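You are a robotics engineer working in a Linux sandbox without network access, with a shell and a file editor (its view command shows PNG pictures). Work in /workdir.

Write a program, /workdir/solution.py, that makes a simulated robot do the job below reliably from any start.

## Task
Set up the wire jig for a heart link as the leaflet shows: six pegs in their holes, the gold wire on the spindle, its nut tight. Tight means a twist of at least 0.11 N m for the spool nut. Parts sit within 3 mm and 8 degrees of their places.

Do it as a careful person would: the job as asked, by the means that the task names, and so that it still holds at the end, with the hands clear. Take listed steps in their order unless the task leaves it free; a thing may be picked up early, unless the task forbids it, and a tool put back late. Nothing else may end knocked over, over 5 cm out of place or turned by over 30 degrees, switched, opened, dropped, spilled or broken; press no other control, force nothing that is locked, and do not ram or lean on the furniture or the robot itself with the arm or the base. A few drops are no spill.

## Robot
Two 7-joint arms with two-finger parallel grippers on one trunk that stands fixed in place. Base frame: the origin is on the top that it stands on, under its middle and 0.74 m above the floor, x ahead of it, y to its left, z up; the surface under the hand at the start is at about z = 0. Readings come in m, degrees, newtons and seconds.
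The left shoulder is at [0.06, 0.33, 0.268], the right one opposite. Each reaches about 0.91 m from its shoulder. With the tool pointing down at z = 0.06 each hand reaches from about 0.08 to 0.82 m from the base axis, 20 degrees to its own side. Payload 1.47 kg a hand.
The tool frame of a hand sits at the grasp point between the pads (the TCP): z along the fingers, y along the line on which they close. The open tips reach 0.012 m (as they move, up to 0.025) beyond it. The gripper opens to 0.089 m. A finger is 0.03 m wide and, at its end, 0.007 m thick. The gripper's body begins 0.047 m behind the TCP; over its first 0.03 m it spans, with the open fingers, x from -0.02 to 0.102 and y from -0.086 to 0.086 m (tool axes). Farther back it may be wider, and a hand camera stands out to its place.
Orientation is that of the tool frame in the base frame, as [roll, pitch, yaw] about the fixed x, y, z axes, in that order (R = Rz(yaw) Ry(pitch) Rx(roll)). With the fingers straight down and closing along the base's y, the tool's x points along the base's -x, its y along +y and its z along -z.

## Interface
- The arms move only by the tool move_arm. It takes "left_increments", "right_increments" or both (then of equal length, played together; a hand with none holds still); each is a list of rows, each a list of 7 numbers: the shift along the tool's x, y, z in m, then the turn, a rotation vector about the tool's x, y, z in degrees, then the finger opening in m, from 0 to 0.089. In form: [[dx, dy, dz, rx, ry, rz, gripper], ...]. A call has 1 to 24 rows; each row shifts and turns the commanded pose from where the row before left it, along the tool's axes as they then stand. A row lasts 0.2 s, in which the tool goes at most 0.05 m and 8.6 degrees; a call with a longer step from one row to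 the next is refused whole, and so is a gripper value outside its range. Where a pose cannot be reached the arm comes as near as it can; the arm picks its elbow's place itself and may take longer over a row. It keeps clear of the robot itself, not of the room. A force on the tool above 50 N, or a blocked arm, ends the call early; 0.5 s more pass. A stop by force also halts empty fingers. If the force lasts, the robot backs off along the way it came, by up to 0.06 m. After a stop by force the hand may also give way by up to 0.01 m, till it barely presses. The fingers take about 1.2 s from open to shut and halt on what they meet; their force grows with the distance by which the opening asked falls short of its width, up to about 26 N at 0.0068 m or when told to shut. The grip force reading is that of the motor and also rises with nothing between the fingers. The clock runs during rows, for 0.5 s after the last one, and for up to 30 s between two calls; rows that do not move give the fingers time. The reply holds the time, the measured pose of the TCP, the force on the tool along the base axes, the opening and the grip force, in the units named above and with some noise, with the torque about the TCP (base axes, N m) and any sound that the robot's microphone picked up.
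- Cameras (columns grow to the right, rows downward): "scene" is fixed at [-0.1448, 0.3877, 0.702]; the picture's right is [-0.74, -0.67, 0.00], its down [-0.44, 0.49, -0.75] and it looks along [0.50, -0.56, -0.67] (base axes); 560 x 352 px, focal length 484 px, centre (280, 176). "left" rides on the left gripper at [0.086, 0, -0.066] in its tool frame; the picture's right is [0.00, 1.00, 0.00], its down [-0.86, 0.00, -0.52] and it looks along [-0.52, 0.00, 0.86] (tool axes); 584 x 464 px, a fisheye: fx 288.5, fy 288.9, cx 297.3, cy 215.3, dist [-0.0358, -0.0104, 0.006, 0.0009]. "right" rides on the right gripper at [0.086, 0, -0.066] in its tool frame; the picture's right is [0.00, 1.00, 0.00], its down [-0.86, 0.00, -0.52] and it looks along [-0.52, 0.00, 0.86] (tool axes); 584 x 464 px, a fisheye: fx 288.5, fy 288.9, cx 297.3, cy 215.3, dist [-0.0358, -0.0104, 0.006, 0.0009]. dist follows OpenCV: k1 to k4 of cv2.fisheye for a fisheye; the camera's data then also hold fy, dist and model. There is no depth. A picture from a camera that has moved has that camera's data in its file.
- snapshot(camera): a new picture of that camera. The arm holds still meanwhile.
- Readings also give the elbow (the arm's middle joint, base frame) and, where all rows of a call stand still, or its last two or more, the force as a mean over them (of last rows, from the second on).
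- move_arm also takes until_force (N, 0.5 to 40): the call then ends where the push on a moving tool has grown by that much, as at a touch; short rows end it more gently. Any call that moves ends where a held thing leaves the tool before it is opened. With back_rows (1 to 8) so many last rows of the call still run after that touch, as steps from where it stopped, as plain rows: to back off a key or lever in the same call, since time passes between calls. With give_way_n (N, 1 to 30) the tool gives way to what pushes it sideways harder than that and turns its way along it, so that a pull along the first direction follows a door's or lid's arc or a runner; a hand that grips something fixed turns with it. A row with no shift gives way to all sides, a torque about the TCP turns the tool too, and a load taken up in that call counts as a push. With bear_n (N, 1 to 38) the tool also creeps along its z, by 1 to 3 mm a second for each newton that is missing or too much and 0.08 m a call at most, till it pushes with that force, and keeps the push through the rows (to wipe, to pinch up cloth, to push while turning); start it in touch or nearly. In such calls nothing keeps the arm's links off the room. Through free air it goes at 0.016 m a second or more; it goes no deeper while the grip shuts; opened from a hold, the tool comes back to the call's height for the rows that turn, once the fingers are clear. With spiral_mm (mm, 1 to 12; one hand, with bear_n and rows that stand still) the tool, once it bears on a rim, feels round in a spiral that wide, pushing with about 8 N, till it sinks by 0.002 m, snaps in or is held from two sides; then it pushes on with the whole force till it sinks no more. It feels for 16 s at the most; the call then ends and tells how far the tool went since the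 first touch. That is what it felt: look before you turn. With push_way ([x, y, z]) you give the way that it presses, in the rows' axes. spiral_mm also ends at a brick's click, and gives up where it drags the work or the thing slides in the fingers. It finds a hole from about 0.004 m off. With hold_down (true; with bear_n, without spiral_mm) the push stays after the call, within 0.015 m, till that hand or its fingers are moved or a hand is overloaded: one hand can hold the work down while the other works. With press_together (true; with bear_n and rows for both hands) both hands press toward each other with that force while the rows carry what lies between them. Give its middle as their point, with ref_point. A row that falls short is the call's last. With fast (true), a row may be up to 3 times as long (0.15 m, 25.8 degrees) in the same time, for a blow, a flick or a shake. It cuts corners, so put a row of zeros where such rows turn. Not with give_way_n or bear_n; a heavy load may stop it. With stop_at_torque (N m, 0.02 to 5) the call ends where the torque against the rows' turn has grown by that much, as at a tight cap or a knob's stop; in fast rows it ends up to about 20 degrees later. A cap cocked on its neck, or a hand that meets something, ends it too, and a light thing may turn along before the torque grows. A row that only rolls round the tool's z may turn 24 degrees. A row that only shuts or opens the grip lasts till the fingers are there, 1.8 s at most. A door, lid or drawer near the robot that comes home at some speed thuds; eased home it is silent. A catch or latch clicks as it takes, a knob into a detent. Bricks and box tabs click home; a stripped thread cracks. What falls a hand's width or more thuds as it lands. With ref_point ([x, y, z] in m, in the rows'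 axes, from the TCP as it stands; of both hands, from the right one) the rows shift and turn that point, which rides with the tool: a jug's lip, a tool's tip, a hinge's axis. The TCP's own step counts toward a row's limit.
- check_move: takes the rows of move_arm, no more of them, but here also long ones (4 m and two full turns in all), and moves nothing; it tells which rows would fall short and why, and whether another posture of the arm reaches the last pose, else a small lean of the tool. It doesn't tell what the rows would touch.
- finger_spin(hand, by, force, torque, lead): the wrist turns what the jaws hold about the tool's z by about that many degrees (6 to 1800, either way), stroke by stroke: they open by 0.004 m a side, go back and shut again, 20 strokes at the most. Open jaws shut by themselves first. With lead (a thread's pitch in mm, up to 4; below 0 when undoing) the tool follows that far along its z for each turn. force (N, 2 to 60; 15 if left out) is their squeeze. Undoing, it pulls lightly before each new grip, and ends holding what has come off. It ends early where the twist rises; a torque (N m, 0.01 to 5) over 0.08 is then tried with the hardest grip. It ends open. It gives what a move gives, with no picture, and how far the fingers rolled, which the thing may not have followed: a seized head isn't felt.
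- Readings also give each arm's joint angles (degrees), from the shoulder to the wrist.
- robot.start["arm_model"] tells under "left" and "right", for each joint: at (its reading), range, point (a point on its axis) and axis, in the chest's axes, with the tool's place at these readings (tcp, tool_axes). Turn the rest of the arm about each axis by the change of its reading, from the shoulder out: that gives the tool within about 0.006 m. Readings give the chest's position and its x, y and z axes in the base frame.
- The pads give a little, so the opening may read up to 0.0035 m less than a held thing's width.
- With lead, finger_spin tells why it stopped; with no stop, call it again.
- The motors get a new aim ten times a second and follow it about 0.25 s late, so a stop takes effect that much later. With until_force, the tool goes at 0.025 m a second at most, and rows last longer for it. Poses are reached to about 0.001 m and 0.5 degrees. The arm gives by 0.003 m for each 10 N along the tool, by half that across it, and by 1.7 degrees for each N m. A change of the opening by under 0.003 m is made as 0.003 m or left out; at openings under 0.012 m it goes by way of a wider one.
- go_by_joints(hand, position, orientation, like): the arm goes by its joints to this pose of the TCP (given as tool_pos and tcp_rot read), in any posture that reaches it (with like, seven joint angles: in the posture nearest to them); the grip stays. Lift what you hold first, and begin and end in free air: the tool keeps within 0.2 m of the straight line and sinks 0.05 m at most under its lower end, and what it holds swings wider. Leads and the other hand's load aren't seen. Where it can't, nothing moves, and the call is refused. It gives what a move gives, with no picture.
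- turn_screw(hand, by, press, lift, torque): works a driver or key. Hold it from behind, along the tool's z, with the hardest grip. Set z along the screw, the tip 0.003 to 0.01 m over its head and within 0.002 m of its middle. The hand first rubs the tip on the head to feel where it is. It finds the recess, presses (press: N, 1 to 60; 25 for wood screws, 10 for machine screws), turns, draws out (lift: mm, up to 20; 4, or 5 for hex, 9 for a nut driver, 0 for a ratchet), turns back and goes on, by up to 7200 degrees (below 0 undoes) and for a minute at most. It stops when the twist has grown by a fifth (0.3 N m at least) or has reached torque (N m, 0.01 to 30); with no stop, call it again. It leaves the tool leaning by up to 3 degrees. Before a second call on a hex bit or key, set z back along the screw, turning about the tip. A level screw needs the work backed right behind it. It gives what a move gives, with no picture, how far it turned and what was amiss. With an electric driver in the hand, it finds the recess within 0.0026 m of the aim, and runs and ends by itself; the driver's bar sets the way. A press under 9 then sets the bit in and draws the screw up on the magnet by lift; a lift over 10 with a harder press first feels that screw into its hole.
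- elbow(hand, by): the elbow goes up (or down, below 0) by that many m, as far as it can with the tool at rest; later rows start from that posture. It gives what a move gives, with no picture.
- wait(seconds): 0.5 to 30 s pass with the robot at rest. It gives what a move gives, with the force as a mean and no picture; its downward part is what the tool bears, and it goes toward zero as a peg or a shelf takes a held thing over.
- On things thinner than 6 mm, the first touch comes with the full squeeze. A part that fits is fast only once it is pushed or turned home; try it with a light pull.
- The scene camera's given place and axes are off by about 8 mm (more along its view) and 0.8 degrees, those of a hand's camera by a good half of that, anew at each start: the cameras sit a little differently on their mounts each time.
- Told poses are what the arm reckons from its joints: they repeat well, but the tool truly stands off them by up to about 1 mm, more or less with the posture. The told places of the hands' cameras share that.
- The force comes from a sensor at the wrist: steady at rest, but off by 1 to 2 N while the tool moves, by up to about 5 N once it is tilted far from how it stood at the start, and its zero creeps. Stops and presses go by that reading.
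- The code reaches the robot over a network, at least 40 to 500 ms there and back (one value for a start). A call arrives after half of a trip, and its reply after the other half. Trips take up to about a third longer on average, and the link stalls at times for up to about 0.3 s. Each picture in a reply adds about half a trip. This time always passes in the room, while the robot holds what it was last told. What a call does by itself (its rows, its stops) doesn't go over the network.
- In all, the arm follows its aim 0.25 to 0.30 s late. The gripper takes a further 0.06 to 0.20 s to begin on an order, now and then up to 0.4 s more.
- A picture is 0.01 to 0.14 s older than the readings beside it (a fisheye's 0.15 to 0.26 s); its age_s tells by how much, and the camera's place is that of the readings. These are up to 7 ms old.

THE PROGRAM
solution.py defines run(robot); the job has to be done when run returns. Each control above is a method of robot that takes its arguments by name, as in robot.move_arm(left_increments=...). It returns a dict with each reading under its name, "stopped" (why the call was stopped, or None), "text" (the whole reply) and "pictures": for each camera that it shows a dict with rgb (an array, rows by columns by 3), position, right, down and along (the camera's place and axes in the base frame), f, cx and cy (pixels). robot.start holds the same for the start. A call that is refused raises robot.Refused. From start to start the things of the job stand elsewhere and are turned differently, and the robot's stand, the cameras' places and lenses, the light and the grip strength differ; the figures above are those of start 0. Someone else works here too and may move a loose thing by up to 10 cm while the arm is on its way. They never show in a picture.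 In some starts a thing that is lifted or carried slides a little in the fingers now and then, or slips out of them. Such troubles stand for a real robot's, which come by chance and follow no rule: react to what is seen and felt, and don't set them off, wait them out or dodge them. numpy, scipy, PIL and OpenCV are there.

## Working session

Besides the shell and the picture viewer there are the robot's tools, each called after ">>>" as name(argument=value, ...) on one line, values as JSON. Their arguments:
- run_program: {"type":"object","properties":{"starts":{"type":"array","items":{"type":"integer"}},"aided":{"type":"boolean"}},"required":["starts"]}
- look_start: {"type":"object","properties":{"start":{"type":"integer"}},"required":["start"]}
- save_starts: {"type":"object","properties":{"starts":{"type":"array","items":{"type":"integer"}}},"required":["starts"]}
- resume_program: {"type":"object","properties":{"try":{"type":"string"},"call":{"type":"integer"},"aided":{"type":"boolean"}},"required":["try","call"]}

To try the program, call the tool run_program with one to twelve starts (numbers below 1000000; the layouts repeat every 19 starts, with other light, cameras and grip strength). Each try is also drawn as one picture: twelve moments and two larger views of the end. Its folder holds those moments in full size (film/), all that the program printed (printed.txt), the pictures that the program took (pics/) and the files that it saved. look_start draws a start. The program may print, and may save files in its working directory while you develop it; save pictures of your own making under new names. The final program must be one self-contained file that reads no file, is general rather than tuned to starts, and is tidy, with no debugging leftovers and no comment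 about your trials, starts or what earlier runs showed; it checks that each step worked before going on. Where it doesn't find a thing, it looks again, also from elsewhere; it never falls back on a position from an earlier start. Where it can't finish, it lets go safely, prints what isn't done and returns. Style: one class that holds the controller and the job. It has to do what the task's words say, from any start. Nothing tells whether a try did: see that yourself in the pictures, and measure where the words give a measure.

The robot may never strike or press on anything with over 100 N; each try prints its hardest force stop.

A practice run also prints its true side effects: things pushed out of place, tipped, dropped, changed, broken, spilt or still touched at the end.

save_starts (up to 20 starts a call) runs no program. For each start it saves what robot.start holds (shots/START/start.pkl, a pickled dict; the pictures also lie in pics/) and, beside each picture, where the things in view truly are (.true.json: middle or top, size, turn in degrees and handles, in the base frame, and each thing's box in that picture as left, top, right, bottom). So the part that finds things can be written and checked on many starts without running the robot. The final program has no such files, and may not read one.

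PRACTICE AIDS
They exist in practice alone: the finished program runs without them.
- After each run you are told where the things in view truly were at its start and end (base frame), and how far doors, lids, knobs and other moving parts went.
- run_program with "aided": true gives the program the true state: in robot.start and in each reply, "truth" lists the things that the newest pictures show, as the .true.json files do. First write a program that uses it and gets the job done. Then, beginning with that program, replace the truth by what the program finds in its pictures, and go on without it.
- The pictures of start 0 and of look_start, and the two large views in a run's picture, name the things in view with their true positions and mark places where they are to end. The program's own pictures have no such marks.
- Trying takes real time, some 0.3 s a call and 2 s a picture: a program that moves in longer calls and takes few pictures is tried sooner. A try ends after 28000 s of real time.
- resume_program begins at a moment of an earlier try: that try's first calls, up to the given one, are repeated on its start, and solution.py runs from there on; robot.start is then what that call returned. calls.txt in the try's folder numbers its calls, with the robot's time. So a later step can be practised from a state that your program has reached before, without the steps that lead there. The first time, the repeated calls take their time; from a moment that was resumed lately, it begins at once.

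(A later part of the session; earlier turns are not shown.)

```bash
cd /workdir && cat src/p2.py
```

```text
# ---------------------------------------------------------------- the controller and the job

class JigSetter:
    """Drives both arms and does the job. A setback is raised as a RuntimeError and answered by a fresh survey."""

    def __init__(self, robot):
        self.robot, self.reading = robot, robot.start
        self.opening = dict.fromkeys(SIDE, OPEN)
        self.mat_tint = dict.fromkeys(SIDE, MAT_TINT)
        self.mount, self.held, self.parked = {}, {}, set()
        self.jig, self.furniture = None, np.zeros(MAP_SHAPE, np.float32)
        self.loose, self.done = [], []
        self.doubted, self.failed, self.spots = [], [], []
        self.threaded, self.tight = None, False

    # ---- moving

    def pose(self, hand):
        axes = Rotation.from_euler("xyz", self.reading[hand + "_tcp_rot"], degrees=True).as_matrix()
        return np.array(self.reading[hand + "_tool_pos"]), axes

    def wound(self, hand):
        return winding(hand, *self.pose(hand), 180 + SIDE[hand] * self.reading[hand + "_joint angles"][6])

    def gap(self, hand):
        return self.reading[hand + "_finger_gap"]

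    def play(self, hand, rows, **options):
        self.parked.discard(hand)
        self.reading = self.robot.move_arm(**{hand + "_increments": rows}, **options)

    def grip(self, hand, opening):
        self.opening[hand] = opening
        self.play(hand, [[0] * 6 + [opening]])

    def rows_to(self, hand, position, axes, pace=0.045):
        return rows_through(way(hand, self.pose(hand), self.wound(hand), (position, axes), pace), self.opening[hand])

    def go(self, hand, position, axes, pace=0.045, until_force=None):
        """Goes straight to a pose and tells whether the touch that was asked for came first."""
        for _ in range(8):
            rows = self.rows_to(hand, position, axes, pace)
            self.play(hand, rows[:24], **({"until_force": until_force} if until_force else {}))
            if self.reading["stopped"] or len(rows) <= 24:
                break
        stopped = self.reading["stopped"] or ""
        if until_force and stopped and "left the tool" not in stopped:
            return True
        if stopped or apart(self.pose(hand)[0], position) > 0.006:
            raise RuntimeError(f"the {hand} arm fell short: {stopped or 'out of reach'}")
        return False

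    def line_up(self, hand, position, axes):
        for _ in range(3):
            self.go(hand, position, axes, 0.01)
            if apart(self.pose(hand)[0][:2], position[:2]) < 0.0004:
                break

    def draw_back(self, hand, shift, pace=0.02):
        position, axes = self.pose(hand)
        self.go(hand, position + shift, axes, pace)

    def travel(self, hand, position, axes):
        """Goes to a pose, or to above it, at the least safe height. The wrist turns well away from the arm's base."""
        start, start_axes = self.pose(hand)
        stations = [(start, start_axes), (outward(hand, start, 0.29), start_axes),
                    (outward(hand, position, 0.29), axes), (position, axes)]
        if apart(start, position) < 0.08 and np.trace(start_axes.T @ axes) > 2.9:
            del stations[1:3]
        ground = self.ground(self.others() if self.jig is not None else ())
        ground = widened(np.where(ground > 0.3, 0, ground).clip(0.055), 10)
        poses = [pose for a, b in zip(stations, stations[1:])
                 for pose in way(hand, a, winding(hand, *a, self.wound(hand)), b, 0.015)]
        height = 0.012 + 0.026 * (hand in self.held) - min(
            clearance(ground, place * (1, 1, 0), place_axes, self.gap(hand)) for place, place_axes in poses)
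        for place, place_axes in stations:
            place = risen(hand, place, height)
            if apart(place, self.pose(hand)[0]) > 0.002 or np.trace(place_axes.T @ self.pose(hand)[1]) < 2.999:
                self.go(hand, place, place_axes)

    def reaches(self, hand, position, axes):
        self.park(OTHER[hand])
        above = outward(hand, position, 0.29) + 0.1 * UP, axes
        poses = way(hand, self.pose(hand), self.wound(hand), above)[:-1:6] + [above]
        poses += [(place, axes) for place in (risen(hand, position, 0.13), position - 0.04 * axes[:, 2], position,
                                              risen(hand, position, position[2] + 0.018))]
        verdict = self.robot.check_move(**{hand + "_increments": rows_through(poses, self.opening[hand])})
        return "fall short" not in verdict["text"]

    def park(self, hand):
        """Takes the arm aside and into its usual posture, also where a joint at its stop bars the straight way."""
        if hand in self.parked:
            return
        position, axes = np.array([0.33, 0.44 * SIDE[hand], 0.25]), pointing_down(90 * SIDE[hand], 15)
        try:
            if self.jig is not None:
                self.travel(hand, position, axes)
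        except RuntimeError:
            here, here_axes = self.pose(hand)
            self.play(hand, self.rows_to(hand, risen(hand, here, 0.24), here_axes))
        orientation = Rotation.from_matrix(axes).as_euler("xyz", degrees=True)
        self.reading = self.robot.go_by_joints(hand=hand, position=position.tolist(), orientation=orientation.tolist(),
                                               like=PARKED_JOINTS)
        self.parked.add(hand)

    # ---- looking

    def look(self, hand):
        self.reading = self.robot.wait(seconds=0.5)
        picture = self.robot.snapshot(camera=hand)["pictures"][hand]
        view = prepared(picture, *self.pose(hand), self.gap(hand), self.mount.get(hand, MOUNT), self.mat_tint[hand])
        self.mat_tint[hand] = view["mat_tint"]
        return view if self.jig is None else dict(view, floor=self.floor())

    def look_from(self, hand, position, axes):
        self.park(OTHER[hand])
        self.travel(hand, np.array(position), axes)
        return self.look(hand)

    def look_down_on(self, hand, place):
        axes = pointing_down(90 * SIDE[hand], 15)
        return self.look_from(hand, outward(hand, np.r_[(place - axes @ MOUNT[:3])[:2], 0.14], 0.27), axes)

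    def sweep(self, hand, x, ys, yaw):
        self.grip(hand, OPEN)
        for y in ys:
            yield self.look_from(hand, (x, SIDE[hand] * y, 0.19), pointing_down(SIDE[hand] * yaw, 15))

    def find_jig(self, views):
        for view in views:
            pose = spot_jig(view)
            if pose is not None:
                self.jig = pose
                return view
        raise RuntimeError("the jig isn't seen")

    def calibrate(self, hand):
        """Finds the camera's place on its hand from pictures of the jig, taken all round."""
        upward = self.find_jig(self.sweep(hand, *JIG_STATIONS))["tool_axes"][2]
        rough = MOUNT + np.r_[(PLATE - self.jig[2]) * upward, 0, 0, 0]
        views = [self.look_from(hand, np.r_[self.jig[:2], height], pointing_down(SIDE[hand] * yaw, lean))
                 for yaw, lean, height in ((90, 0, 0.17), (0, 25, 0.13), (0, 0, 0.13), (180, 0, 0.13), (180, 20, 0.13))]
        mount = calibrated([mounted(view, rough) for view in views], rough)
        if mount is None:
            raise RuntimeError(f"the {hand} camera's pictures of the jig don't agree")
        self.mount[hand] = mount

    def seated(self, step):
        return Part(step.kind, placed(self.jig, step.place), UP)

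    def fixed(self):
        """The spindle and the parts that are in their places."""
        return [Part(ROD, placed(self.jig, (0, SPINDLE, ROD.half)), UP), *map(self.seated, self.done)]

    def others(self, part=None):
        return self.fixed() + [other for other in self.loose if other is not part]

    def floor(self):
        floor = self.furniture.copy()
        if self.jig is not None:
            build_up(floor, placed(self.jig, PLATE_CORNERS), PLATE)
        return floor

    def ground(self, parts):
        ground = self.floor()
        for rim in itertools.chain(*map(rims, parts)):
            build_up(ground, rim, rim[:, 2].max())
        return ground

    def shown(self, views, step, rise=0.0):
        """The step's part as the views show it in its place, or so much above it; None where they don't."""
        expected = Part(step.kind, self.seated(step).centre + rise * UP, UP)
        others = [self.seated(other) for other in self.done if other is not step]
        part = fitted(views, expected, others, (1, 1, 1, 2, 2, 2), reaches=(4, 3, 2, 2))
        return part if apart(part.centre, expected.centre) < 0.0025 and credit(views, part, others) > 1.12 else None

    def inspect(self):
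        """Finds the jig anew and notes which steps it shows as done."""
        hand = "left" if self.jig[1] > 0.04 else "right"
        self.find_jig(self.sweep(hand, *JIG_STATIONS))
        views = [self.look_from(hand, placed(self.jig, (0, y, 0.1)), pointing_down(yaw, lean))
                 for y, yaw, lean in ((-0.07, 270 if hand == "right" else 180, 0), (-0.03, 180, 0), (-0.03, 0, 0))]
        self.find_jig(views)
        nuts = [self.shown(views, STEPS[-1], rise) for rise in (0, 0.003, 0.006, 0.009)]
        self.threaded, self.tight = next(filter(None, nuts), None), self.tight and bool(nuts[0])
        self.done = [step for step in STEPS[:-1] if self.shown(views, step)] + [STEPS[-1]] * self.tight
        return views

    def survey(self):
        """Maps the board and finds the parts that are still to be fitted, from more and more places if need be."""
        views, pending = self.inspect(), [step.kind for step in STEPS if step not in self.done]
        if self.threaded and not self.tight:
            pending.pop()
        for stations, extra, least, ahead in SWEEPS if pending else ():
            views += [view for hand in SIDE for view in self.sweep(hand, *stations)]
            self.furniture, edge = furniture(views, self.jig)
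            floor, ground, self.loose, sure = self.floor(), self.ground(self.fixed()[1:]), [], []
            views = [dict(view, floor=floor) for view in views]
            points = lattice(np.arange(0.06, edge + 0.06, 0.003), np.arange(-0.6, 0.6, 0.003), 0.0)
            for kind in filter(pending.count, (SPOOL, NUT, LARGE, MEDIUM, SLIM)):
                found = search(views, kind, ground, points, self.others(), pending.count(kind) + extra)
                found = [(value - 0.25 * self.doubt(part), part) for value, part in found if value > least]
                found = sorted(found, key=first, reverse=True)[:pending.count(kind)]
                self.loose += [part for _, part in found]
                sure += [kind for value, _ in found if value > least]
            if all(sure.count(kind) >= pending[:ahead].count(kind) for kind in pending):
                break

    def doubt(self, part):
        return sum(other.kind is part.kind and overlap(part, other) for other in self.doubted)

    def rank(self, part):
        """Parts that lie on the jig are taken first, then upright ones; those in doubt come last."""
        on_jig = height_at(self.floor(), part.centre[None])[0] > RACK + 0.001
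        return 3 * self.doubt(part) - 4 * on_jig - part.axis[2]

    # ---- planning

    def seating(self, hand, held, step, grounds):
        """The cost and the tool axes of the best way to set the held part in: with room, and the holes in sight."""
        options = []
        for yaw in range(0, 360, 15):
            position, axes = tool_for(held, self.seated(step).centre, UP, pointing_down(yaw + self.jig[3]))
            cost = strain(hand, position, axes) + 15 * apart((position + axes @ MOUNT[:3])[:2], self.jig[:2])
            options.append((cost + crowding(grounds, position, axes, 2 * step.kind.radius + 0.006), axes))
        return min(options, key=first)

    def options(self, part, ways):
        """These ways to grip the part as grasps of either hand, with the costs that are quickly told."""
        openings = [(0.016, 0, 0), (0.009, 0, 1), (0.005, 0, 3)]
        if abs(part.axis[2]) < 0.1:
            openings += [(0.012, 0.0035, 3.5), (0.012, -0.0035, 3.5)]
        for (cost, purpose, tip, axes, width), hand in itertools.product(ways, SIDE):
            position = tip - tip_reach(width) * axes[:, 2]
            cost += strain(hand, position, axes) + 5 * max(-SIDE[hand] * position[1], 0)
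            cost += abs(winding(hand, position, axes) - self.wound(hand)) / 200 + 0.5 * (hand in self.parked)
            tries = sum(other.hand == hand and apart(other.position, position) < 0.01
                        and np.trace(other.axes.T @ axes) > 2.9 for other in self.failed)
            cost += 6 * tries if tries < 2 else np.inf
            for spare, aside, penalty in openings:
                gap = max(width, 2 * part.kind.radius * (purpose == "pass")) + spare
                yield cost + penalty, Grasp(purpose, hand, position + aside * axes[:, 1], axes, width, gap)

    def plan(self, part, step):
        """The best grasp of the part that has room and is in reach, or None. Makeshift ones come last."""
        seatings, reached = {}, {}
        for ways, grounds in grip_tiers(part, self.ground(self.others(part))):
            least, best = np.inf, None
            for cost, grasp in sorted(self.options(part, ways), key=first):
                if cost >= least:
                    break
                purpose, hand, position, axes, width, gap = grasp
                for back in (0, 0.02):
                    if cost < least:
                        gaps = gap, width, width / 2, SHUT
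                        cost += crowding(grounds, position - back * axes[:, 2], axes, *gaps) / (1 + 100 * back)
                if cost < least and purpose == "seat":
                    held = in_tool(part, position, axes)
                    key = hand, *held.centre.round(3), *held.axis.round(1)
                    if key not in seatings:
                        seatings[key] = self.seating(hand, held, step, grounds)[0]
                    cost += seatings[key]
                if cost < least - 0.1:
                    key = hand, *axes.ravel().round(2), *(position[:2] // 0.005)
                    if key not in reached:
                        reached[key] = self.reaches(hand, position, axes)
                    if reached[key]:
                        least, best = cost, grasp
            if best:
                return best
        return None

    # ---- handling

    def close_on(self, hand, part, width=None):
        """Shuts the fingers on the part and checks that they hold something, of this width if one is given."""
        self.grip(hand, SHUT)
        self.reading = self.robot.wait(seconds=0.5)
        if self.gap(hand) < 0.0015 or width and not -0.0035 < self.gap(hand) - width < 0.002:
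            self.grip(hand, min(max(self.gap(hand), 2 * part.kind.radius) + 0.008, OPEN))
            raise RuntimeError(f"the fingers didn't close on the {part.kind.name}")
        self.held[hand] = in_tool(part, *self.pose(hand))

    def release(self, hand, spare):
        self.grip(hand, min(max(self.gap(hand), 2 * self.held.pop(hand).kind.radius) + spare, OPEN))
< truncated lines 288-304 >
...aise RuntimeError(f"the {part.kind.name} isn't where it was seen")
            self.loose.append(part)
            earlier, grasp = grasp, self.plan(part, step)
            if not grasp or earlier and grasp.hand == earlier.hand and np.trace(earlier.axes.T @ grasp.axes) > 2.9:
                return views, part, grasp
            self.grip(grasp.hand, min(grasp.gap, OPEN))
            views.append(self.look_from(grasp.hand, grasp.position - 0.04 * grasp.axes[:, 2], grasp.axes))
        raise RuntimeError(f"the views of the {part.kind.name} don't agree")

    def reach_in(self, grasp):
        _, hand, position, axes, _, gap = grasp
        self.grip(hand, min(gap, OPEN))
        self.line_up(hand, position - 0.04 * axes[:, 2], axes)
        if self.go(hand, position, axes, 0.003, until_force=4):
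            self.draw_back(hand, -0.001 * axes[:, 2])
        if apart(self.pose(hand)[0], position) > 0.0035:
            raise RuntimeError("the fingers met something on their way in")

    def make_room(self, part):
        """Takes a loose neighbour away from a part that is hemmed in, or else draws the part itself into the open."""
        for other in sorted(self.loose, key=lambda other: apart(other.centre, part.centre) - other.kind.radius):
            step = next(step for step in STEPS if step.kind is other.kind)
            close = apart(other.centre[:2], part.centre[:2]) < other.kind.radius + part.kind.radius + 0.04
            if close and other is not part and not self.doubt(other) and self.plan(other, step):
                self.put_down(self.pick_up(other, step).hand)
                return
        options = [(cost + strain(hand, position, axes), hand, position, axes, shift) for hand in SIDE
                   for cost, position, axes, shift in drags(part, self.ground(self.others(part)))]
        for cost, hand, position, axes, shift in sorted(options, key=first)[:40]:
            if cost < np.inf and self.reaches(hand, position, axes):
                self.grip(hand, SHUT)
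                self.travel(hand, position, axes)
                self.go(hand, position + 0.005 * UP, axes, 0.01, until_force=3)
                self.go(hand, position - 0.003 * UP, axes, 0.001, until_force=2)
                self.draw_back(hand, -0.001 * UP)
                self.go(hand, self.pose(hand)[0] + shift - 0.0005 * UP, axes, 0.002, until_force=8)
                self.draw_back(hand, 0.03 * UP, 0.005)
                return

    def pick_up(self, part, step):
        """Takes the part and lifts it. Returns the grasp. Where that fails, the part and the grasp stay on record."""
        self.doubted.append(part)
        views, part, grasp = self.close_look(part, step)
        if not grasp or self.doubt(part) == 4:
            self.make_room(part)
            raise RuntimeError(f"the {part.kind.name} was hemmed in")
        hand, closing = grasp.hand, grasp.axes[:, 1]
        self.failed.append(grasp)
        self.reach_in(grasp)
        views.append(self.look(hand))
        near = fitted(views, part, self.others(part), (2, 2, 0.1, 0.1, 0.1, 2), reaches=(4, 3, 2, 2))
        aside = (near.centre - part.centre + grasp.position - self.pose(hand)[0]) @ closing
        if abs(aside) > 0.0008:
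            self.draw_back(hand, aside * closing)
        self.close_on(hand, near, None if grasp.purpose == "move" else grasp.width)
        del self.loose[-1], self.doubted[-1], self.failed[-1]
        position, axes = self.pose(hand)
        self.go(hand, risen(hand, position, position[2] + 0.018), axes, 0.004)
        return grasp

    def resting_place(self, hand):
        """The tool pose that sets the held part down with room to take it anew; failing that, just below."""
        held, ground = self.held[hand], self.ground(self.others())
        room = cv2.distanceTransform((abs(ground - MAT) < 0.001).astype(np.uint8), cv2.DIST_L2, 3) / 1000
        spots = lattice(np.arange(0.2, 0.46, 0.015), np.arange(-0.48, 0.48, 0.015), MAT).reshape(-1, 3)
        costs = 6 * apart(spots, self.pose(hand)[0]) - 150 * np.minimum(height_at(room, spots), 0.065)
        costs += sum(60 * np.maximum(0.26 - apart(spots[:, :2], middle[:2]), 0) for middle in SHOULDER.values())
        costs += sum(1.5 * (apart(spots[:, :2], used[:2]) < 0.04) for used in self.spots)
        options, grounds, lean = [], margins(ground), laying(held)[1]
        for k, yaw in itertools.product(np.argsort(costs)[:300:5], range(0, 360, 30)):
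            axes = pointing_down(yaw, lean)
            part = carried(held, np.zeros(3), axes)
            height = max(-underside(part), 0.001 - (gripper_skin(round(self.gap(hand), 3)) @ axes[2]).min())
            position = spots[k] - part.centre * (1, 1, 0) + height * UP
            anew = (spots[k] + 0.027 * UP, pointing_down(yaw))
            if abs(part.axis[2]) < 0.7:
                anew = (anew[0] - 0.018 * part.axis * (1, 1, 0), pointing_down(heading(part.axis)))
            cost = costs[k] + strain(hand, position, axes) + strain(hand, *anew)
            options.append((cost + abs(winding(hand, position, axes) - self.wound(hand)) / 200, (position, axes), anew))
        gap = min(max(self.gap(hand), 2 * held.kind.radius) + 0.02, OPEN)
        for cost, (position, axes), anew in sorted(options, key=first):
            if cost < np.inf and crowding(grounds, position + 0.002 * UP, axes, gap) < 1:
                if crowding(grounds, *anew, gap) < 1 and self.reaches(hand, position, axes):
                    return position, axes
        position, axes = self.pose(hand)
        return np.r_[outward(hand, position, 0.25)[:2], 0.03], axes

    def put_down(self, hand):
        position, axes = self.resting_place(hand)
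        self.travel(hand, position, axes)
        if not self.go(hand, position + 0.004 * UP, axes, 0.01, until_force=3):
            self.go(hand, position, axes, 0.001, until_force=2)
        self.loose.append(carried(self.held[hand], *self.pose(hand)))
        self.spots.append(position)
        self.release(hand, 0.012)
        self.draw_back(hand, -0.04 * axes[:, 2], 0.01)

    def hand_over(self, giver):
        """Holds out the part's head for the other hand, which takes it from there. Returns that hand."""
        taker, side, kind = OTHER[giver], SIDE[giver], self.held[giver].kind
        across = abs(self.held[giver].axis[0]) > 0.7
        toward, axes = np.array([0.0, -side, 0.0]), pointing_down(-90 * side, 90)
        offer = pointing_down(270 * side) if across else pointing_down(90 * side, 90)
        self.travel(giver, *tool_for(self.held[giver], HAND_OVER, toward, offer))
        self.grip(taker, 2 * kind.radius + 0.016)
        self.travel(taker, HAND_OVER + 0.15 * toward, axes)
        views = []
        for distance, drop in ((0.09, 0.05), (0.06, 0.0)):
            self.go(taker, HAND_OVER + distance * toward - drop * UP, axes)
            views.append(self.look(taker))
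        start = carried(self.held[giver], *self.pose(giver))
        options = [(fitted(views, start._replace(centre=start.centre + shift), [], (3, 3, 3, free, free, free)), cost)
                   for shift in np.vstack([np.zeros(3), 0.004 * np.eye(3), -0.004 * np.eye(3)])
                   for free, cost in ((0.1, 0), (8, 15))]
        part, _ = max(options, key=lambda option: loose_evidence(views, option[0], []) - option[1])
        if self.gap(giver) < 0.0015 or credit(views, part, []) < 0.6:
            raise RuntimeError(f"the {kind.name} isn't seen in the fingers")
        position, giver_axes = self.pose(giver)
        covered = ((position + gripper_skin(0.004) @ giver_axes.T - part.centre) @ part.axis)[:400].max()
        depth = min(kind.depth, kind.half - covered - 0.002)
        head = Part(kind, (0, 0, tip_reach(2 * kind.radius) - depth + kind.half), -UP)
        position, axes = tool_for(head, part.centre, part.axis, axes)
        self.line_up(taker, position - 0.025 * axes[:, 2], axes)
        self.go(taker, position, axes, 0.002, until_force=4)
        self.close_on(taker, part, 2 * kind.radius)
        self.release(giver, 0.012)
        self.draw_back(giver, -0.06 * giver_axes[:, 2])
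        self.draw_back(taker, 0.08 * toward)
        self.park(giver)
        self.park(taker)
        return taker

    def fetch(self, step):
        """Gets a part for the step into a hand with its head toward the wrist. Returns that hand."""
        for _ in range(5):
            parts = [part for part in self.loose if part.kind is step.kind]
            if not parts:
                raise RuntimeError(f"no {step.kind.name} is seen")
            grasp = self.pick_up(min(parts, key=self.rank), step)
            if grasp.purpose != "move":
                return self.hand_over(grasp.hand) if grasp.purpose == "pass" else grasp.hand
            self.put_down(grasp.hand)
        raise RuntimeError(f"the {step.kind.name} won't lie so that it can be taken")

    def over_place(self, hand, step, height, axes):
        """The tool pose that holds the part upright with its foot so high above where it starts to go on."""
        foot = np.r_[step.place[:2], step.entry - PLATE + height]
        centre = placed(self.jig, foot) + (step.kind.half + step.kind.pin) * UP
        return tool_for(self.held[hand], centre, UP, axes)

    def sunk(self, hand, step):
        return step.entry + self.jig[2] - PLATE - underside(carried(self.held[hand], *self.pose(hand)))

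    def bring(self, hand, step):
        """Carries the held part to just above its place, wherever the jig now stands. Returns the tool's axes."""
        for _ in range(3):
            cost, axes = self.seating(hand, self.held[hand], step, margins(self.ground(self.others())))
            if cost == np.inf:
                raise RuntimeError(f"there is no room to set the {step.kind.name} in")
            self.park(OTHER[hand])
            self.travel(hand, *self.over_place(hand, step, 0.02, axes))
            (position, _), expected = self.pose(hand), self.jig
            self.in_hand(hand, self.find_jig(self.look_from(hand, position + rise * UP, axes) for rise in (0, 0.06)))
            if apart(self.jig[:3], expected[:3]) < 0.005:
                break
        self.travel(hand, *self.over_place(hand, step, 0.02, axes))
        self.go(hand, *self.over_place(hand, step, 0.006, axes), 0.004, until_force=4)
        return axes

    def seat(self, hand, step):
        """Sets the held part on. A touch on the rim tells how it sits in the fingers, and so mends the next aim."""
        axes, home = self.bring(hand, step), 0.65 * step.push
        for attempt in range(5):
            view = self.look(hand)
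            pose, count = fit_jig(view, self.jig)
            if count < 6 or apart(pose[:3], self.jig[:3]) > 0.004:
                raise RuntimeError("the jig isn't where it was seen")
            self.jig = pose
            self.in_hand(hand, view)
            self.line_up(hand, *self.over_place(hand, step, 0.003, axes))
            if not self.go(hand, *self.over_place(hand, step, -0.003, axes), 0.0008, until_force=4):
                self.go(hand, *self.over_place(hand, step, -step.push - 0.003, axes), 0.0015, until_force=4)
            sunk = self.sunk(hand, step)
            if sunk < min(home, 0.0065):
                held, sight = self.held[hand], self.held[hand].centre - self.mount[hand][:3]
                self.held[hand] = held._replace(centre=held.centre + sight * sunk / (axes[2] @ sight))
            if sunk < home and (attempt % 2 or sunk > 0.0065):
                self.play(hand, [[0] * 6 + [SHUT]] * 2, bear_n=8, spiral_mm=3, push_way=(-axes[2]).tolist())
            if self.sunk(hand, step) >= home:
                return
            self.draw_back(hand, (0.005 + max(self.sunk(hand, step), 0)) * UP, 0.004)
        raise RuntimeError(f"the {step.kind.name} doesn't go on")

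    def tighten(self, hand, lead):
        """Runs the nut between the fingers down until it is tight."""
        self.held.pop(hand, None)
        for _ in range(4):
            self.reading = self.robot.finger_spin(hand=hand, by=900, force=15, torque=NUT_TORQUE, lead=lead)
            self.tight = "rose to the torque" in (self.reading["stopped"] or "")
            if self.tight:
                break
        self.grip(hand, 2 * NUT.radius + 0.012)

    def do(self, step):
        if step.kind is NUT and self.threaded:
            grasp = self.plan(self.threaded, step)
            if not grasp:
                raise RuntimeError("the nut on the spindle can't be reached")
            hand, rise = grasp.hand, self.threaded.centre[2] - self.seated(step).centre[2]
            self.park(OTHER[hand])
            self.travel(hand, grasp.position, grasp.axes)
            self.reach_in(grasp)
            self.tighten(hand, NUT_LEAD if rise > 0.002 else 0.1)
        else:
            hand = self.fetch(step)
            self.seat(hand, step)
            if step.kind is NUT:
                self.tighten(hand, NUT_LEAD)
            else:
                self.release(hand, 0.006)
        self.draw_back(hand, 0.035 * UP, 0.006)
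        if step.kind is NUT and not self.tight:
            raise RuntimeError("the nut doesn't get tight")
        if not self.shown([self.look(hand)], step):
            raise RuntimeError(f"the {step.kind.name} isn't seen in its place")
        self.done.append(step)

    def clear_hands(self):
        """Sets down what is still held and parks both arms."""
        self.reading = self.robot.wait(seconds=1)
        for hand in sorted(SIDE, key=lambda hand: hand in self.held):
            self.park(hand)
            if hand in self.held and self.gap(hand) > 0.0015:
                self.put_down(hand)
                self.park(hand)
            self.held.pop(hand, None)

    def go_on(self):
        """Takes stock and does the steps that are left, in their order."""
        self.clear_hands()
        for hand in SIDE:
            if hand not in self.mount:
                self.calibrate(hand)
        self.survey()
        for step in STEPS:
            if step not in self.done:
                self.do(step)
        self.inspect()

    def attempt(self, action):
        try:
            action()
        except (RuntimeError, self.robot.Refused) as setback:
            print(f"Setback: {setback}.")
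            return False
        return True

    def work(self):
        furthest, fruitless = 0, 0
        while len(self.done) < len(STEPS) and fruitless < 8:
            self.attempt(self.go_on)
            fruitless = 0 if len(self.done) > furthest else fruitless + 1
            furthest = max(furthest, len(self.done))
        for _ in range(3):
            if self.attempt(self.clear_hands):
                break
        missing = [step.kind.name for step in STEPS if step not in self.done]
        print("Not done: " + ", ".join(missing) + "." if missing else "The jig is set up and its nut is tight.")


def run(robot):
    JigSetter(robot).work()
```

```bash
cd /workdir && sed -n 283,308p src/p2.py && ls runs/032_start216 runs/032_start216/film && ls runs/032_start216/pics | tail -30
```

```text
            raise RuntimeError(f"the fingers didn't close on the {part.kind.name}")
        self.held[hand] = in_tool(part, *self.pose(hand))

    def release(self, hand, spare):
        self.grip(hand, min(max(self.gap(hand), 2 * self.held.pop(hand).kind.radius) + spare, OPEN))

    def in_hand(self, hand, view):
        """Notes how the view shows the held part to sit in the fingers."""
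        part = followed(view, carried(self.held[hand], *self.pose(hand)))
        if self.gap(hand) < 0.0015 or credit([view], part, []) < 0.6:
            raise RuntimeError(f"the {part.kind.name} isn't seen in the fingers")
        self.held[hand] = in_tool(part, *self.pose(hand))

    def close_look(self, part, step):
        """Looks at the part from above and from where it is to be taken. Returns the views, its pose and the grasp."""
        others, ground = self.others(part), self.ground(self.fixed()[1:])
        views, grasp = [self.look_down_on("left" if part.centre[1] > 0 else "right", part.centre)], None
        for _ in range(5):
            self.loose = [other for other in self.loose if other is not part]
            part = posed(views, part, ground, others, 4 if grasp else 10)
            if credit(views, part, others) < (0.9 if grasp else 0.6):
                raise RuntimeError(f"the {part.kind.name} isn't where it was seen")
            self.loose.append(part)
            earlier, grasp = grasp, self.plan(part, step)
            if not grasp or earlier and grasp.hand == earlier.hand and np.trace(earlier.axes.T @ grasp.axes) > 2.9:
                return views, part, grasp
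runs/032_start216:
calls.txt
film
film.png
pics
printed.txt
solution.py

runs/032_start216/film:
00_0s.png
01_24s.png
02_44s.png
03_61s.png
04_84s.png
05_110s.png
06_125s.png
07_174s.png
08_207s.png
09_242s.png
10_270s.png
11_314s.png
092_right.json
092_right.png
096_right.json
096_right.png
101_right.json
101_right.png
107_left.json
107_left.png
113_left.json
113_left.png
119_left.json
119_left.png
127_left.json
127_left.png
131_left.json
131_left.png
140_left.json
140_left.png
144_left.json
144_left.png
153_left.json
153_left.png
163_left.json
163_left.png
181_left.json
181_left.png
187_left.json
187_left.png
193_left.json
193_left.png
```

```bash
cd /workdir && sed -n 1,290p src/p0.py
```

```text
"""Sets up the wire jig for a heart link: six pegs, the spool of gold wire and its nut.

Lengths are in metres and angles in degrees. Parts are stacks of cylinders, found by colour and fitted to the edges
in the hand cameras' pictures. The jig is found by its holes, which also serve to calibrate those cameras.
"""
import collections
import functools
import itertools

import cv2
import numpy as np
from scipy.ndimage import median_filter, minimum_filter
from scipy.optimize import least_squares
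from scipy.spatial.transform import Rotation

# Measured along a part's axis from the middle of its body: the body spans +-half and the pin lies below it.
# Fingers take it by `depth` from the top, or up to `shank` from below when the other hand is to take over.
# Cylinders are (radius, from, to); the colours are those of the first ones.
Kind = collections.namedtuple("Kind", "name colours radius half pin bevel depth shank cylinders rings")
Part = collections.namedtuple("Part", "kind centre axis")
Step = collections.namedtuple("Step", "kind place entry push")
Grasp = collections.namedtuple("Grasp", "purpose hand position axes width gap")

LARGE = Kind("large peg", ("white",), 0.011, 0.008, 0.01, 0.00015, 0.012, -0.0095,
             ((0.011, -0.008, 0.008), (0.002, -0.018, -0.008)), ())
SLIM = Kind("slim peg", ("brass",), 0.004, 0.014, 0.01, 0.00035, 0.013, -0.003,
            ((0.004, -0.014, 0.014), (0.002, -0.024, -0.014)), ())
MEDIUM = Kind("medium peg", ("black",), 0.006, 0.011, 0.01, 0.00035, 0.014, -0.004,
              ((0.006, -0.011, 0.011), (0.002, -0.021, -0.011)), ())
SPOOL = Kind("spool", ("pink", "brass"), 0.026, 0.0195, 0.0, 0.00025, 0.02, -0.005,
             ((0.026, 0.0175, 0.0195), (0.0215, -0.0175, 0.0175), (0.026, -0.0195, -0.0175)), (0.0045, 0.0145))
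NUT = Kind("spool nut", ("brass",), 0.0137, 0.0075, 0.0, 0.0002, 0.01, -0.003,
           ((0.0136, -0.002, 0.0075), (0.009, -0.0075, -0.002)), (0.004,))
ROD = Kind("spindle", (), 0.004, 0.026, 0.0, 0.0, 0.0, 0.0, ((0.004, -0.026, 0.026),), ())

# Heights of the surfaces, and the jig in its own frame: the origin is the middle hole, the spindle lies toward -y.
MAT, RACK, PLATE, SPINDLE_TOP = 0.009, 0.021, 0.037, 0.089
PITCH, SPINDLE = 0.014, -0.094
HOLES = PITCH * np.array([(i, j, 0) for i in range(-3, 4) for j in range(-3, 4)])
PLATE_CORNERS = np.array([(-0.06, -0.127, 0), (0.06, -0.127, 0), (0.06, 0.063, 0), (-0.06, 0.063, 0)])

# The leaflet's steps in its order: where the part's middle ends up, the height at which it starts to go on, and how
# far it goes on by a push.
STEPS = (Step(LARGE, (PITCH, -PITCH, 0.008), PLATE, 0.01), Step(LARGE, (PITCH, PITCH, 0.008), PLATE, 0.01),
         Step(SLIM, (-PITCH, -PITCH, 0.014), PLATE, 0.01), Step(SLIM, (-PITCH, PITCH, 0.014), PLATE, 0.01),
         Step(MEDIUM, (3 * PITCH, 0, 0.011), PLATE, 0.01), Step(MEDIUM, (-3 * PITCH, 0, 0.011), PLATE, 0.01),
         Step(SPOOL, (0, SPINDLE, 0.0197), SPINDLE_TOP, 0.052), Step(NUT, (0, SPINDLE, 0.047), SPINDLE_TOP, 0.0044))
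NUT_TORQUE, NUT_LEAD = 0.16, 1.25

UP = np.array([0.0, 0.0, 1.0])
SIDE = {"left": 1, "right": -1}
OTHER = {"left": "right", "right": "left"}
SHOULDER = {hand: np.array([0.06, 0.33 * side, 0.268]) for hand, side in SIDE.items()}
PARKED_JOINTS = [-32, -32, 0, 145, 13, 75, -127]
OPEN, SHUT = 0.089, 0.0
HAND_OVER = np.array([0.37, 0.0, 0.24])
MOUNT = np.r_[0.086, 0, -0.066, Rotation.from_matrix([[0, -0.856, -0.517], [1, 0, 0], [0, -0.517, 0.856]]).as_rotvec()]
# Rounds of the survey: the hands' stations (x, each y to their own side, yaw), the number of spare candidates, the
# least credit for a part, and for how many of the coming steps a part has to be found to end the survey.
SWEEPS = (((0.33, (0.08, 0.26, 0.44), 90), 2, 1.1, len(STEPS)), ((0.25, (0.45, 0.15, 0.0), 135), 5, 0.95, 1),
          ((0.35, (0.0, 0.17, 0.34, 0.51), 180), 8, 0.75, 1))
JIG_STATIONS = 0.33, (0.08, 0.18, 0.0, 0.3, -0.08), 90
MAT_TINT = np.array([-0.2, -0.05, 4.1])
MAP_CORNER, MAP_SHAPE = np.array([-0.05, -0.75]), (800, 1500)


# ---------------------------------------------------------------- geometry

def first(entry):
    return entry[0]


def dot(a, b):
    return (a * b).sum(-1, keepdims=True)


def unit(v):
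    return v / (np.linalg.norm(v, axis=-1, keepdims=True) + 1e-12)


def apart(a, b):
    return np.linalg.norm(a - b, axis=-1)


def angle_between(a, b):
    return np.degrees(np.arccos(np.clip(a @ b, -1, 1)))


def heading(v):
    return np.degrees(np.arctan2(v[1], v[0]))


def turn(axis, degrees):
    return Rotation.from_rotvec(np.multiply(axis, degrees), degrees=True).as_matrix()


def pointing_down(yaw, lean=0.0):
    """Tool axes with the camera toward the robot at yaw 0; a lean above 0 raises the camera's side."""
    return turn(UP, yaw) @ turn([0, 1, 0], lean) @ np.diag([-1.0, 1.0, -1.0])


def placed(pose, points):
    return pose[:3] + np.asarray(points) @ turn(UP, pose[3]).T


def lattice(xs, ys, z):
    return np.stack(np.meshgrid(xs, ys, [z], indexing="ij"), -1)[:, :, 0]


def carried(held, position, axes):
    """A part given in the tool's frame, in the base frame."""
    return Part(held.kind, position + axes @ held.centre, axes @ held.axis)


def in_tool(part, position, axes):
    """A part in the tool's frame, as the closed pads centre it and square it."""
    flat, axis = np.array([1, 0, 1]), part.axis @ axes
    squared = unit(axis * (flat if abs(axis[1]) < 0.9 else 1 - flat))
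    return Part(part.kind, (part.centre - position) @ axes * flat, squared)


def tool_for(held, centre, axis, near_axes):
    """The tool pose nearest to near_axes that brings the held part to this centre and axis."""
    now = near_axes @ held.axis
    axes = turn(unit(np.cross(now, axis)), angle_between(now, axis)) @ near_axes
    return centre - axes @ held.centre, axes


def rims(part):
    """Points round both ends of each of the part's cylinders."""
    across = unit(np.cross(part.axis, (0.3, 0.5, 0.7)))
    circle = Rotation.from_rotvec(np.arange(24)[:, None] * np.pi / 12 * part.axis).apply(across)
    return np.array([np.vstack([part.centre + height * part.axis + radius * circle for height in (low, high)])
                     for radius, low, high in part.kind.cylinders])


def underside(part):
    return rims(part)[..., 2].min()


# ---------------------------------------------------------------- the arms and their grippers

def winding(hand, position, axes, near=180.0):
    """How far the tool is turned from having its camera face the arm's base; the wrist's stops lie at 0 and 360."""
    _, _, z, w = Rotation.from_matrix(axes @ np.diag([-1.0, 1.0, -1.0])).as_quat()
    turned = 2 * np.degrees(np.arctan2(z, w)) - heading(position - SHOULDER[hand])
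    return near + (turned - near + 180) % 360 - 180


def strain(hand, position, axes):
    """A cost that grows as the wrist nears its stops, its shoulder, the other arm or the end of its reach."""
    flange = position - 0.247 * axes[:, 2]
    along = (flange - SHOULDER[hand]) @ axes[:, 2]
    wrist = np.hypot(along, apart(flange - SHOULDER[hand], along * axes[:, 2]) - 0.076)
    wound = abs(winding(hand, position, axes) - 180)
    room = min(apart(point[:2], SHOULDER[OTHER[hand]][:2]) for point in (position, flange))
    if wound > 168 or not 0.138 < wrist < 0.64 or room < 0.205:
        return np.inf
    return 60 * max(0.19 - wrist, 0) + 40 * max(wrist - 0.52, 0) + 0.08 * max(wound - 140, 0) + 60 * max(0.25 - room, 0)


def outward(hand, position, radius):
    radial = (position - SHOULDER[hand]) * (1, 1, 0)
    return position + unit(radial) * max(radius - np.linalg.norm(radial), 0)


def risen(hand, position, height):
    """The position raised to a height; close to its base the arm has to go outward as it rises."""
    rise = max(height - position[2], 0)
    return outward(hand, position + rise * UP, min(apart(position[:2], SHOULDER[hand][:2]) + 0.6 * rise, 0.17))


def way(hand, start, wound, goal, pace=0.045):
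    """Poses a row apart from start to goal; the tool turns the way round that keeps the wrist off its stops."""
    (position, axes), (goal_position, goal_axes) = start, goal
    spin = winding(hand, *goal) + heading(goal_position - SHOULDER[hand]) - wound - heading(position - SHOULDER[hand])
    swing = Rotation.from_matrix(axes.T @ turn(UP, -spin) @ goal_axes).as_rotvec(degrees=True)
    count = int(max(apart(position, goal_position) / pace, (abs(spin) + np.linalg.norm(swing)) / 8.4)) + 1
    return [(position + (goal_position - position) * share, turn(UP, spin * share) @ axes @ turn(swing, share))
            for share in np.linspace(0, 1, count + 1)]


def rows_through(poses, opening):
    return [np.r_[(b - a) @ a_axes, Rotation.from_matrix(a_axes.T @ b_axes).as_rotvec(degrees=True), opening].tolist()
            for (a, a_axes), (b, b_axes) in zip(poses, poses[1:])]


def tip_reach(gap):
    return np.sqrt(0.055 ** 2 - (gap / 2 - 0.009) ** 2) - 0.030


def gripper_boxes(gap):
    """Boxes in the tool's frame: fingertips, fingers and knuckles in pairs, then the body, the wrist and the camera."""
    half, tip, boxes = gap / 2, tip_reach(gap), []
    for x, y, behind, ahead in ((0.015, 0.008, 0.04, 0.0), (0.011, 0.0155, 0.06, 0.008), (0.012, 0.042, 0.075, 0.04)):
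        boxes.append([(-x, half, tip - behind), (x, half + y, tip - ahead)])
        boxes.append([(-x, -half - y, tip - behind), (x, -half, tip - ahead)])
    return np.array(boxes + [[(-0.025, -0.062, -0.085), (0.04, 0.062, -0.047)],
                             [(-0.052, -0.062, -0.30), (0.045, 0.062, -0.075)],
                             [(0.04, -0.018, -0.11), (0.105, 0.018, -0.05)]])


@functools.lru_cache(maxsize=None)
def gripper_skin(gap):
    skin = []
    for k, (low, high) in enumerate(gripper_boxes(gap)):
        counts = np.ceil((high - low) / (0.003 if k < 2 else 0.007)).astype(int) + 1
        points = np.stack(np.meshgrid(*map(np.linspace, low, high, counts)), -1).reshape(-1, 3)
        skin.append(points[(np.isclose(points, low) | np.isclose(points, high)).any(1)])
    return np.vstack(skin)


def grips(part):
    """Ways to take a part so that it can be seated, or passed to the other hand: cost, purpose, tip, axes, width."""
    kind, centre, axis = part
    yaws = range(0, 360, 15) if abs(axis[2]) > 0.94 else (heading(axis), heading(axis) + 180)
    shank_width = 2 * max(radius for radius, low, _ in kind.cylinders if low < kind.shank)
    for yaw, lean in itertools.product(yaws, (0, -10, 10, -20, 20, -30, 30, 45, 60)):
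        axes = pointing_down(yaw, lean)
        sideways, askew, along = axis @ axes
        cost = abs(lean) / 10 + 20 * abs(askew)
        if along < (-0.9999 if kind is NUT else -0.93):
            for less in (0, 0.003):
                tip = centre + axis * (kind.half - kind.depth + less + 0.0075 * abs(sideways))
                yield cost + 700 * less, "seat", tip, axes, 2 * kind.radius
        shank = centre + axis * (kind.shank - 0.015 * abs(sideways))
        if along > 0.98:
            yield cost + 10, "pass", shank, axes, shank_width
        if sideways < -0.98:
            for depth in (0.008, 0.005, 0.003):
                yield cost + 13 - 300 * depth, "pass", shank + depth * axes[:, 2], axes, shank_width


def laying(held):
    """The cost of setting a held part down and the tool's lean for it: upright if it can be, else level or inverted."""
    upright, options = np.degrees(np.arctan2(held.axis[0], -held.axis[2])), []
    for turned, cost in ((0, 0), (90, 5), (-90, 5), (180, 8), (-180, 8)):
        lean = np.clip(upright + turned, -30, 60)
        left = abs(upright + turned - lean)
        options.append((cost + abs(lean) / 30 + left * (1 if held.kind.pin and not turned else 0.12), lean))
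    return min(options)


def makeshift_grips(part, ground):
    """Ways to take a part anyhow, as deep as the ground allows, so as to set it down where it can be taken better."""
    kind, centre, axis = part
    hull = rims(part).reshape(-1, 3) - centre
    spine = centre + axis * np.concatenate([np.linspace(low, high, 7) for radius, low, high in kind.cylinders
                                            if radius > kind.radius - 0.001])[:, None]
    yaws = np.r_[heading(axis) + np.arange(0, 360, 15), 0, 90, 180, 270]
    for yaw, lean in itertools.product(yaws, (0, -15, 15, -30, 30, 45)):
        axes = pointing_down(yaw, lean)
        (_, askew, along), across = abs(axis @ axes), hull @ axes[:, 1]
        width, slack = np.ptp(across), 0.3 * kind.radius * (1 - along ** 2)
        cost = abs(lean) / 10 + 20 * askew * (1.15 - askew) + laying(in_tool(part, centre, axes))[0]
        for shift in np.linspace(-0.0125, 0.0125, 11):
            tip = centre + axes @ (shift, (across.min() + across.max()) / 2, 0.008)
            room = clearance(ground, tip - tip_reach(width) * axes[:, 2], axes, width + 0.005, width, width / 2, SHUT)
            tip[2] += max(0.0012 - room, 0)
            x, y, z = ((spine - tip) @ axes).T
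            taken = (abs(x) < 0.0135) & (z < slack - 0.0015)
            if taken.mean() > np.clip(np.ptp(y) / 0.014, 0.25, 0.95):
                shallow = 300 * z.mean() + 1500 * max(z[taken].mean() + 0.0015, 0)
                yield cost + 6 * (1 - taken.mean()) + shallow + 250 * abs(x.mean()), "move", tip, axes, width


# ---------------------------------------------------------------- pictures

def project(view, points):
    ray = (points - view["eye"]) @ view["axes"]
    radius = np.hypot(ray[..., 0], ray[..., 1]) + 1e-12
    angle = np.arctan2(radius, ray[..., 2])
    scale = angle * np.polyval(np.r_[view["dist"][::-1], 1.0], angle ** 2) / radius
    return ray[..., :2] * scale[..., None] * (view["f"], view["fy"]) + (view["cx"], view["cy"])


def sample(image, pixels, blend=cv2.INTER_LINEAR):
    """The image's values at these pixels; bytes stand for shares from 0 to 1."""
    flat = np.asarray(pixels, np.float32).reshape(-1, 2)
    values = cv2.remap(image, np.resize(flat, (len(flat) // 256 + 1, 256, 2)), None, blend)
    values = values / np.float32(255) if image.dtype == np.uint8 else values
    return values.reshape((-1,) + image.shape[2:])[:len(flat)].reshape(np.shape(pixels)[:-1] + image.shape[2:])


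def seen(view, layer, points):
    return sample(view[layer], project(view, points))


def band(value, low, high, soft):
    return np.clip(np.minimum(value - low, high - value) / soft + 0.5, 0, 1)
```

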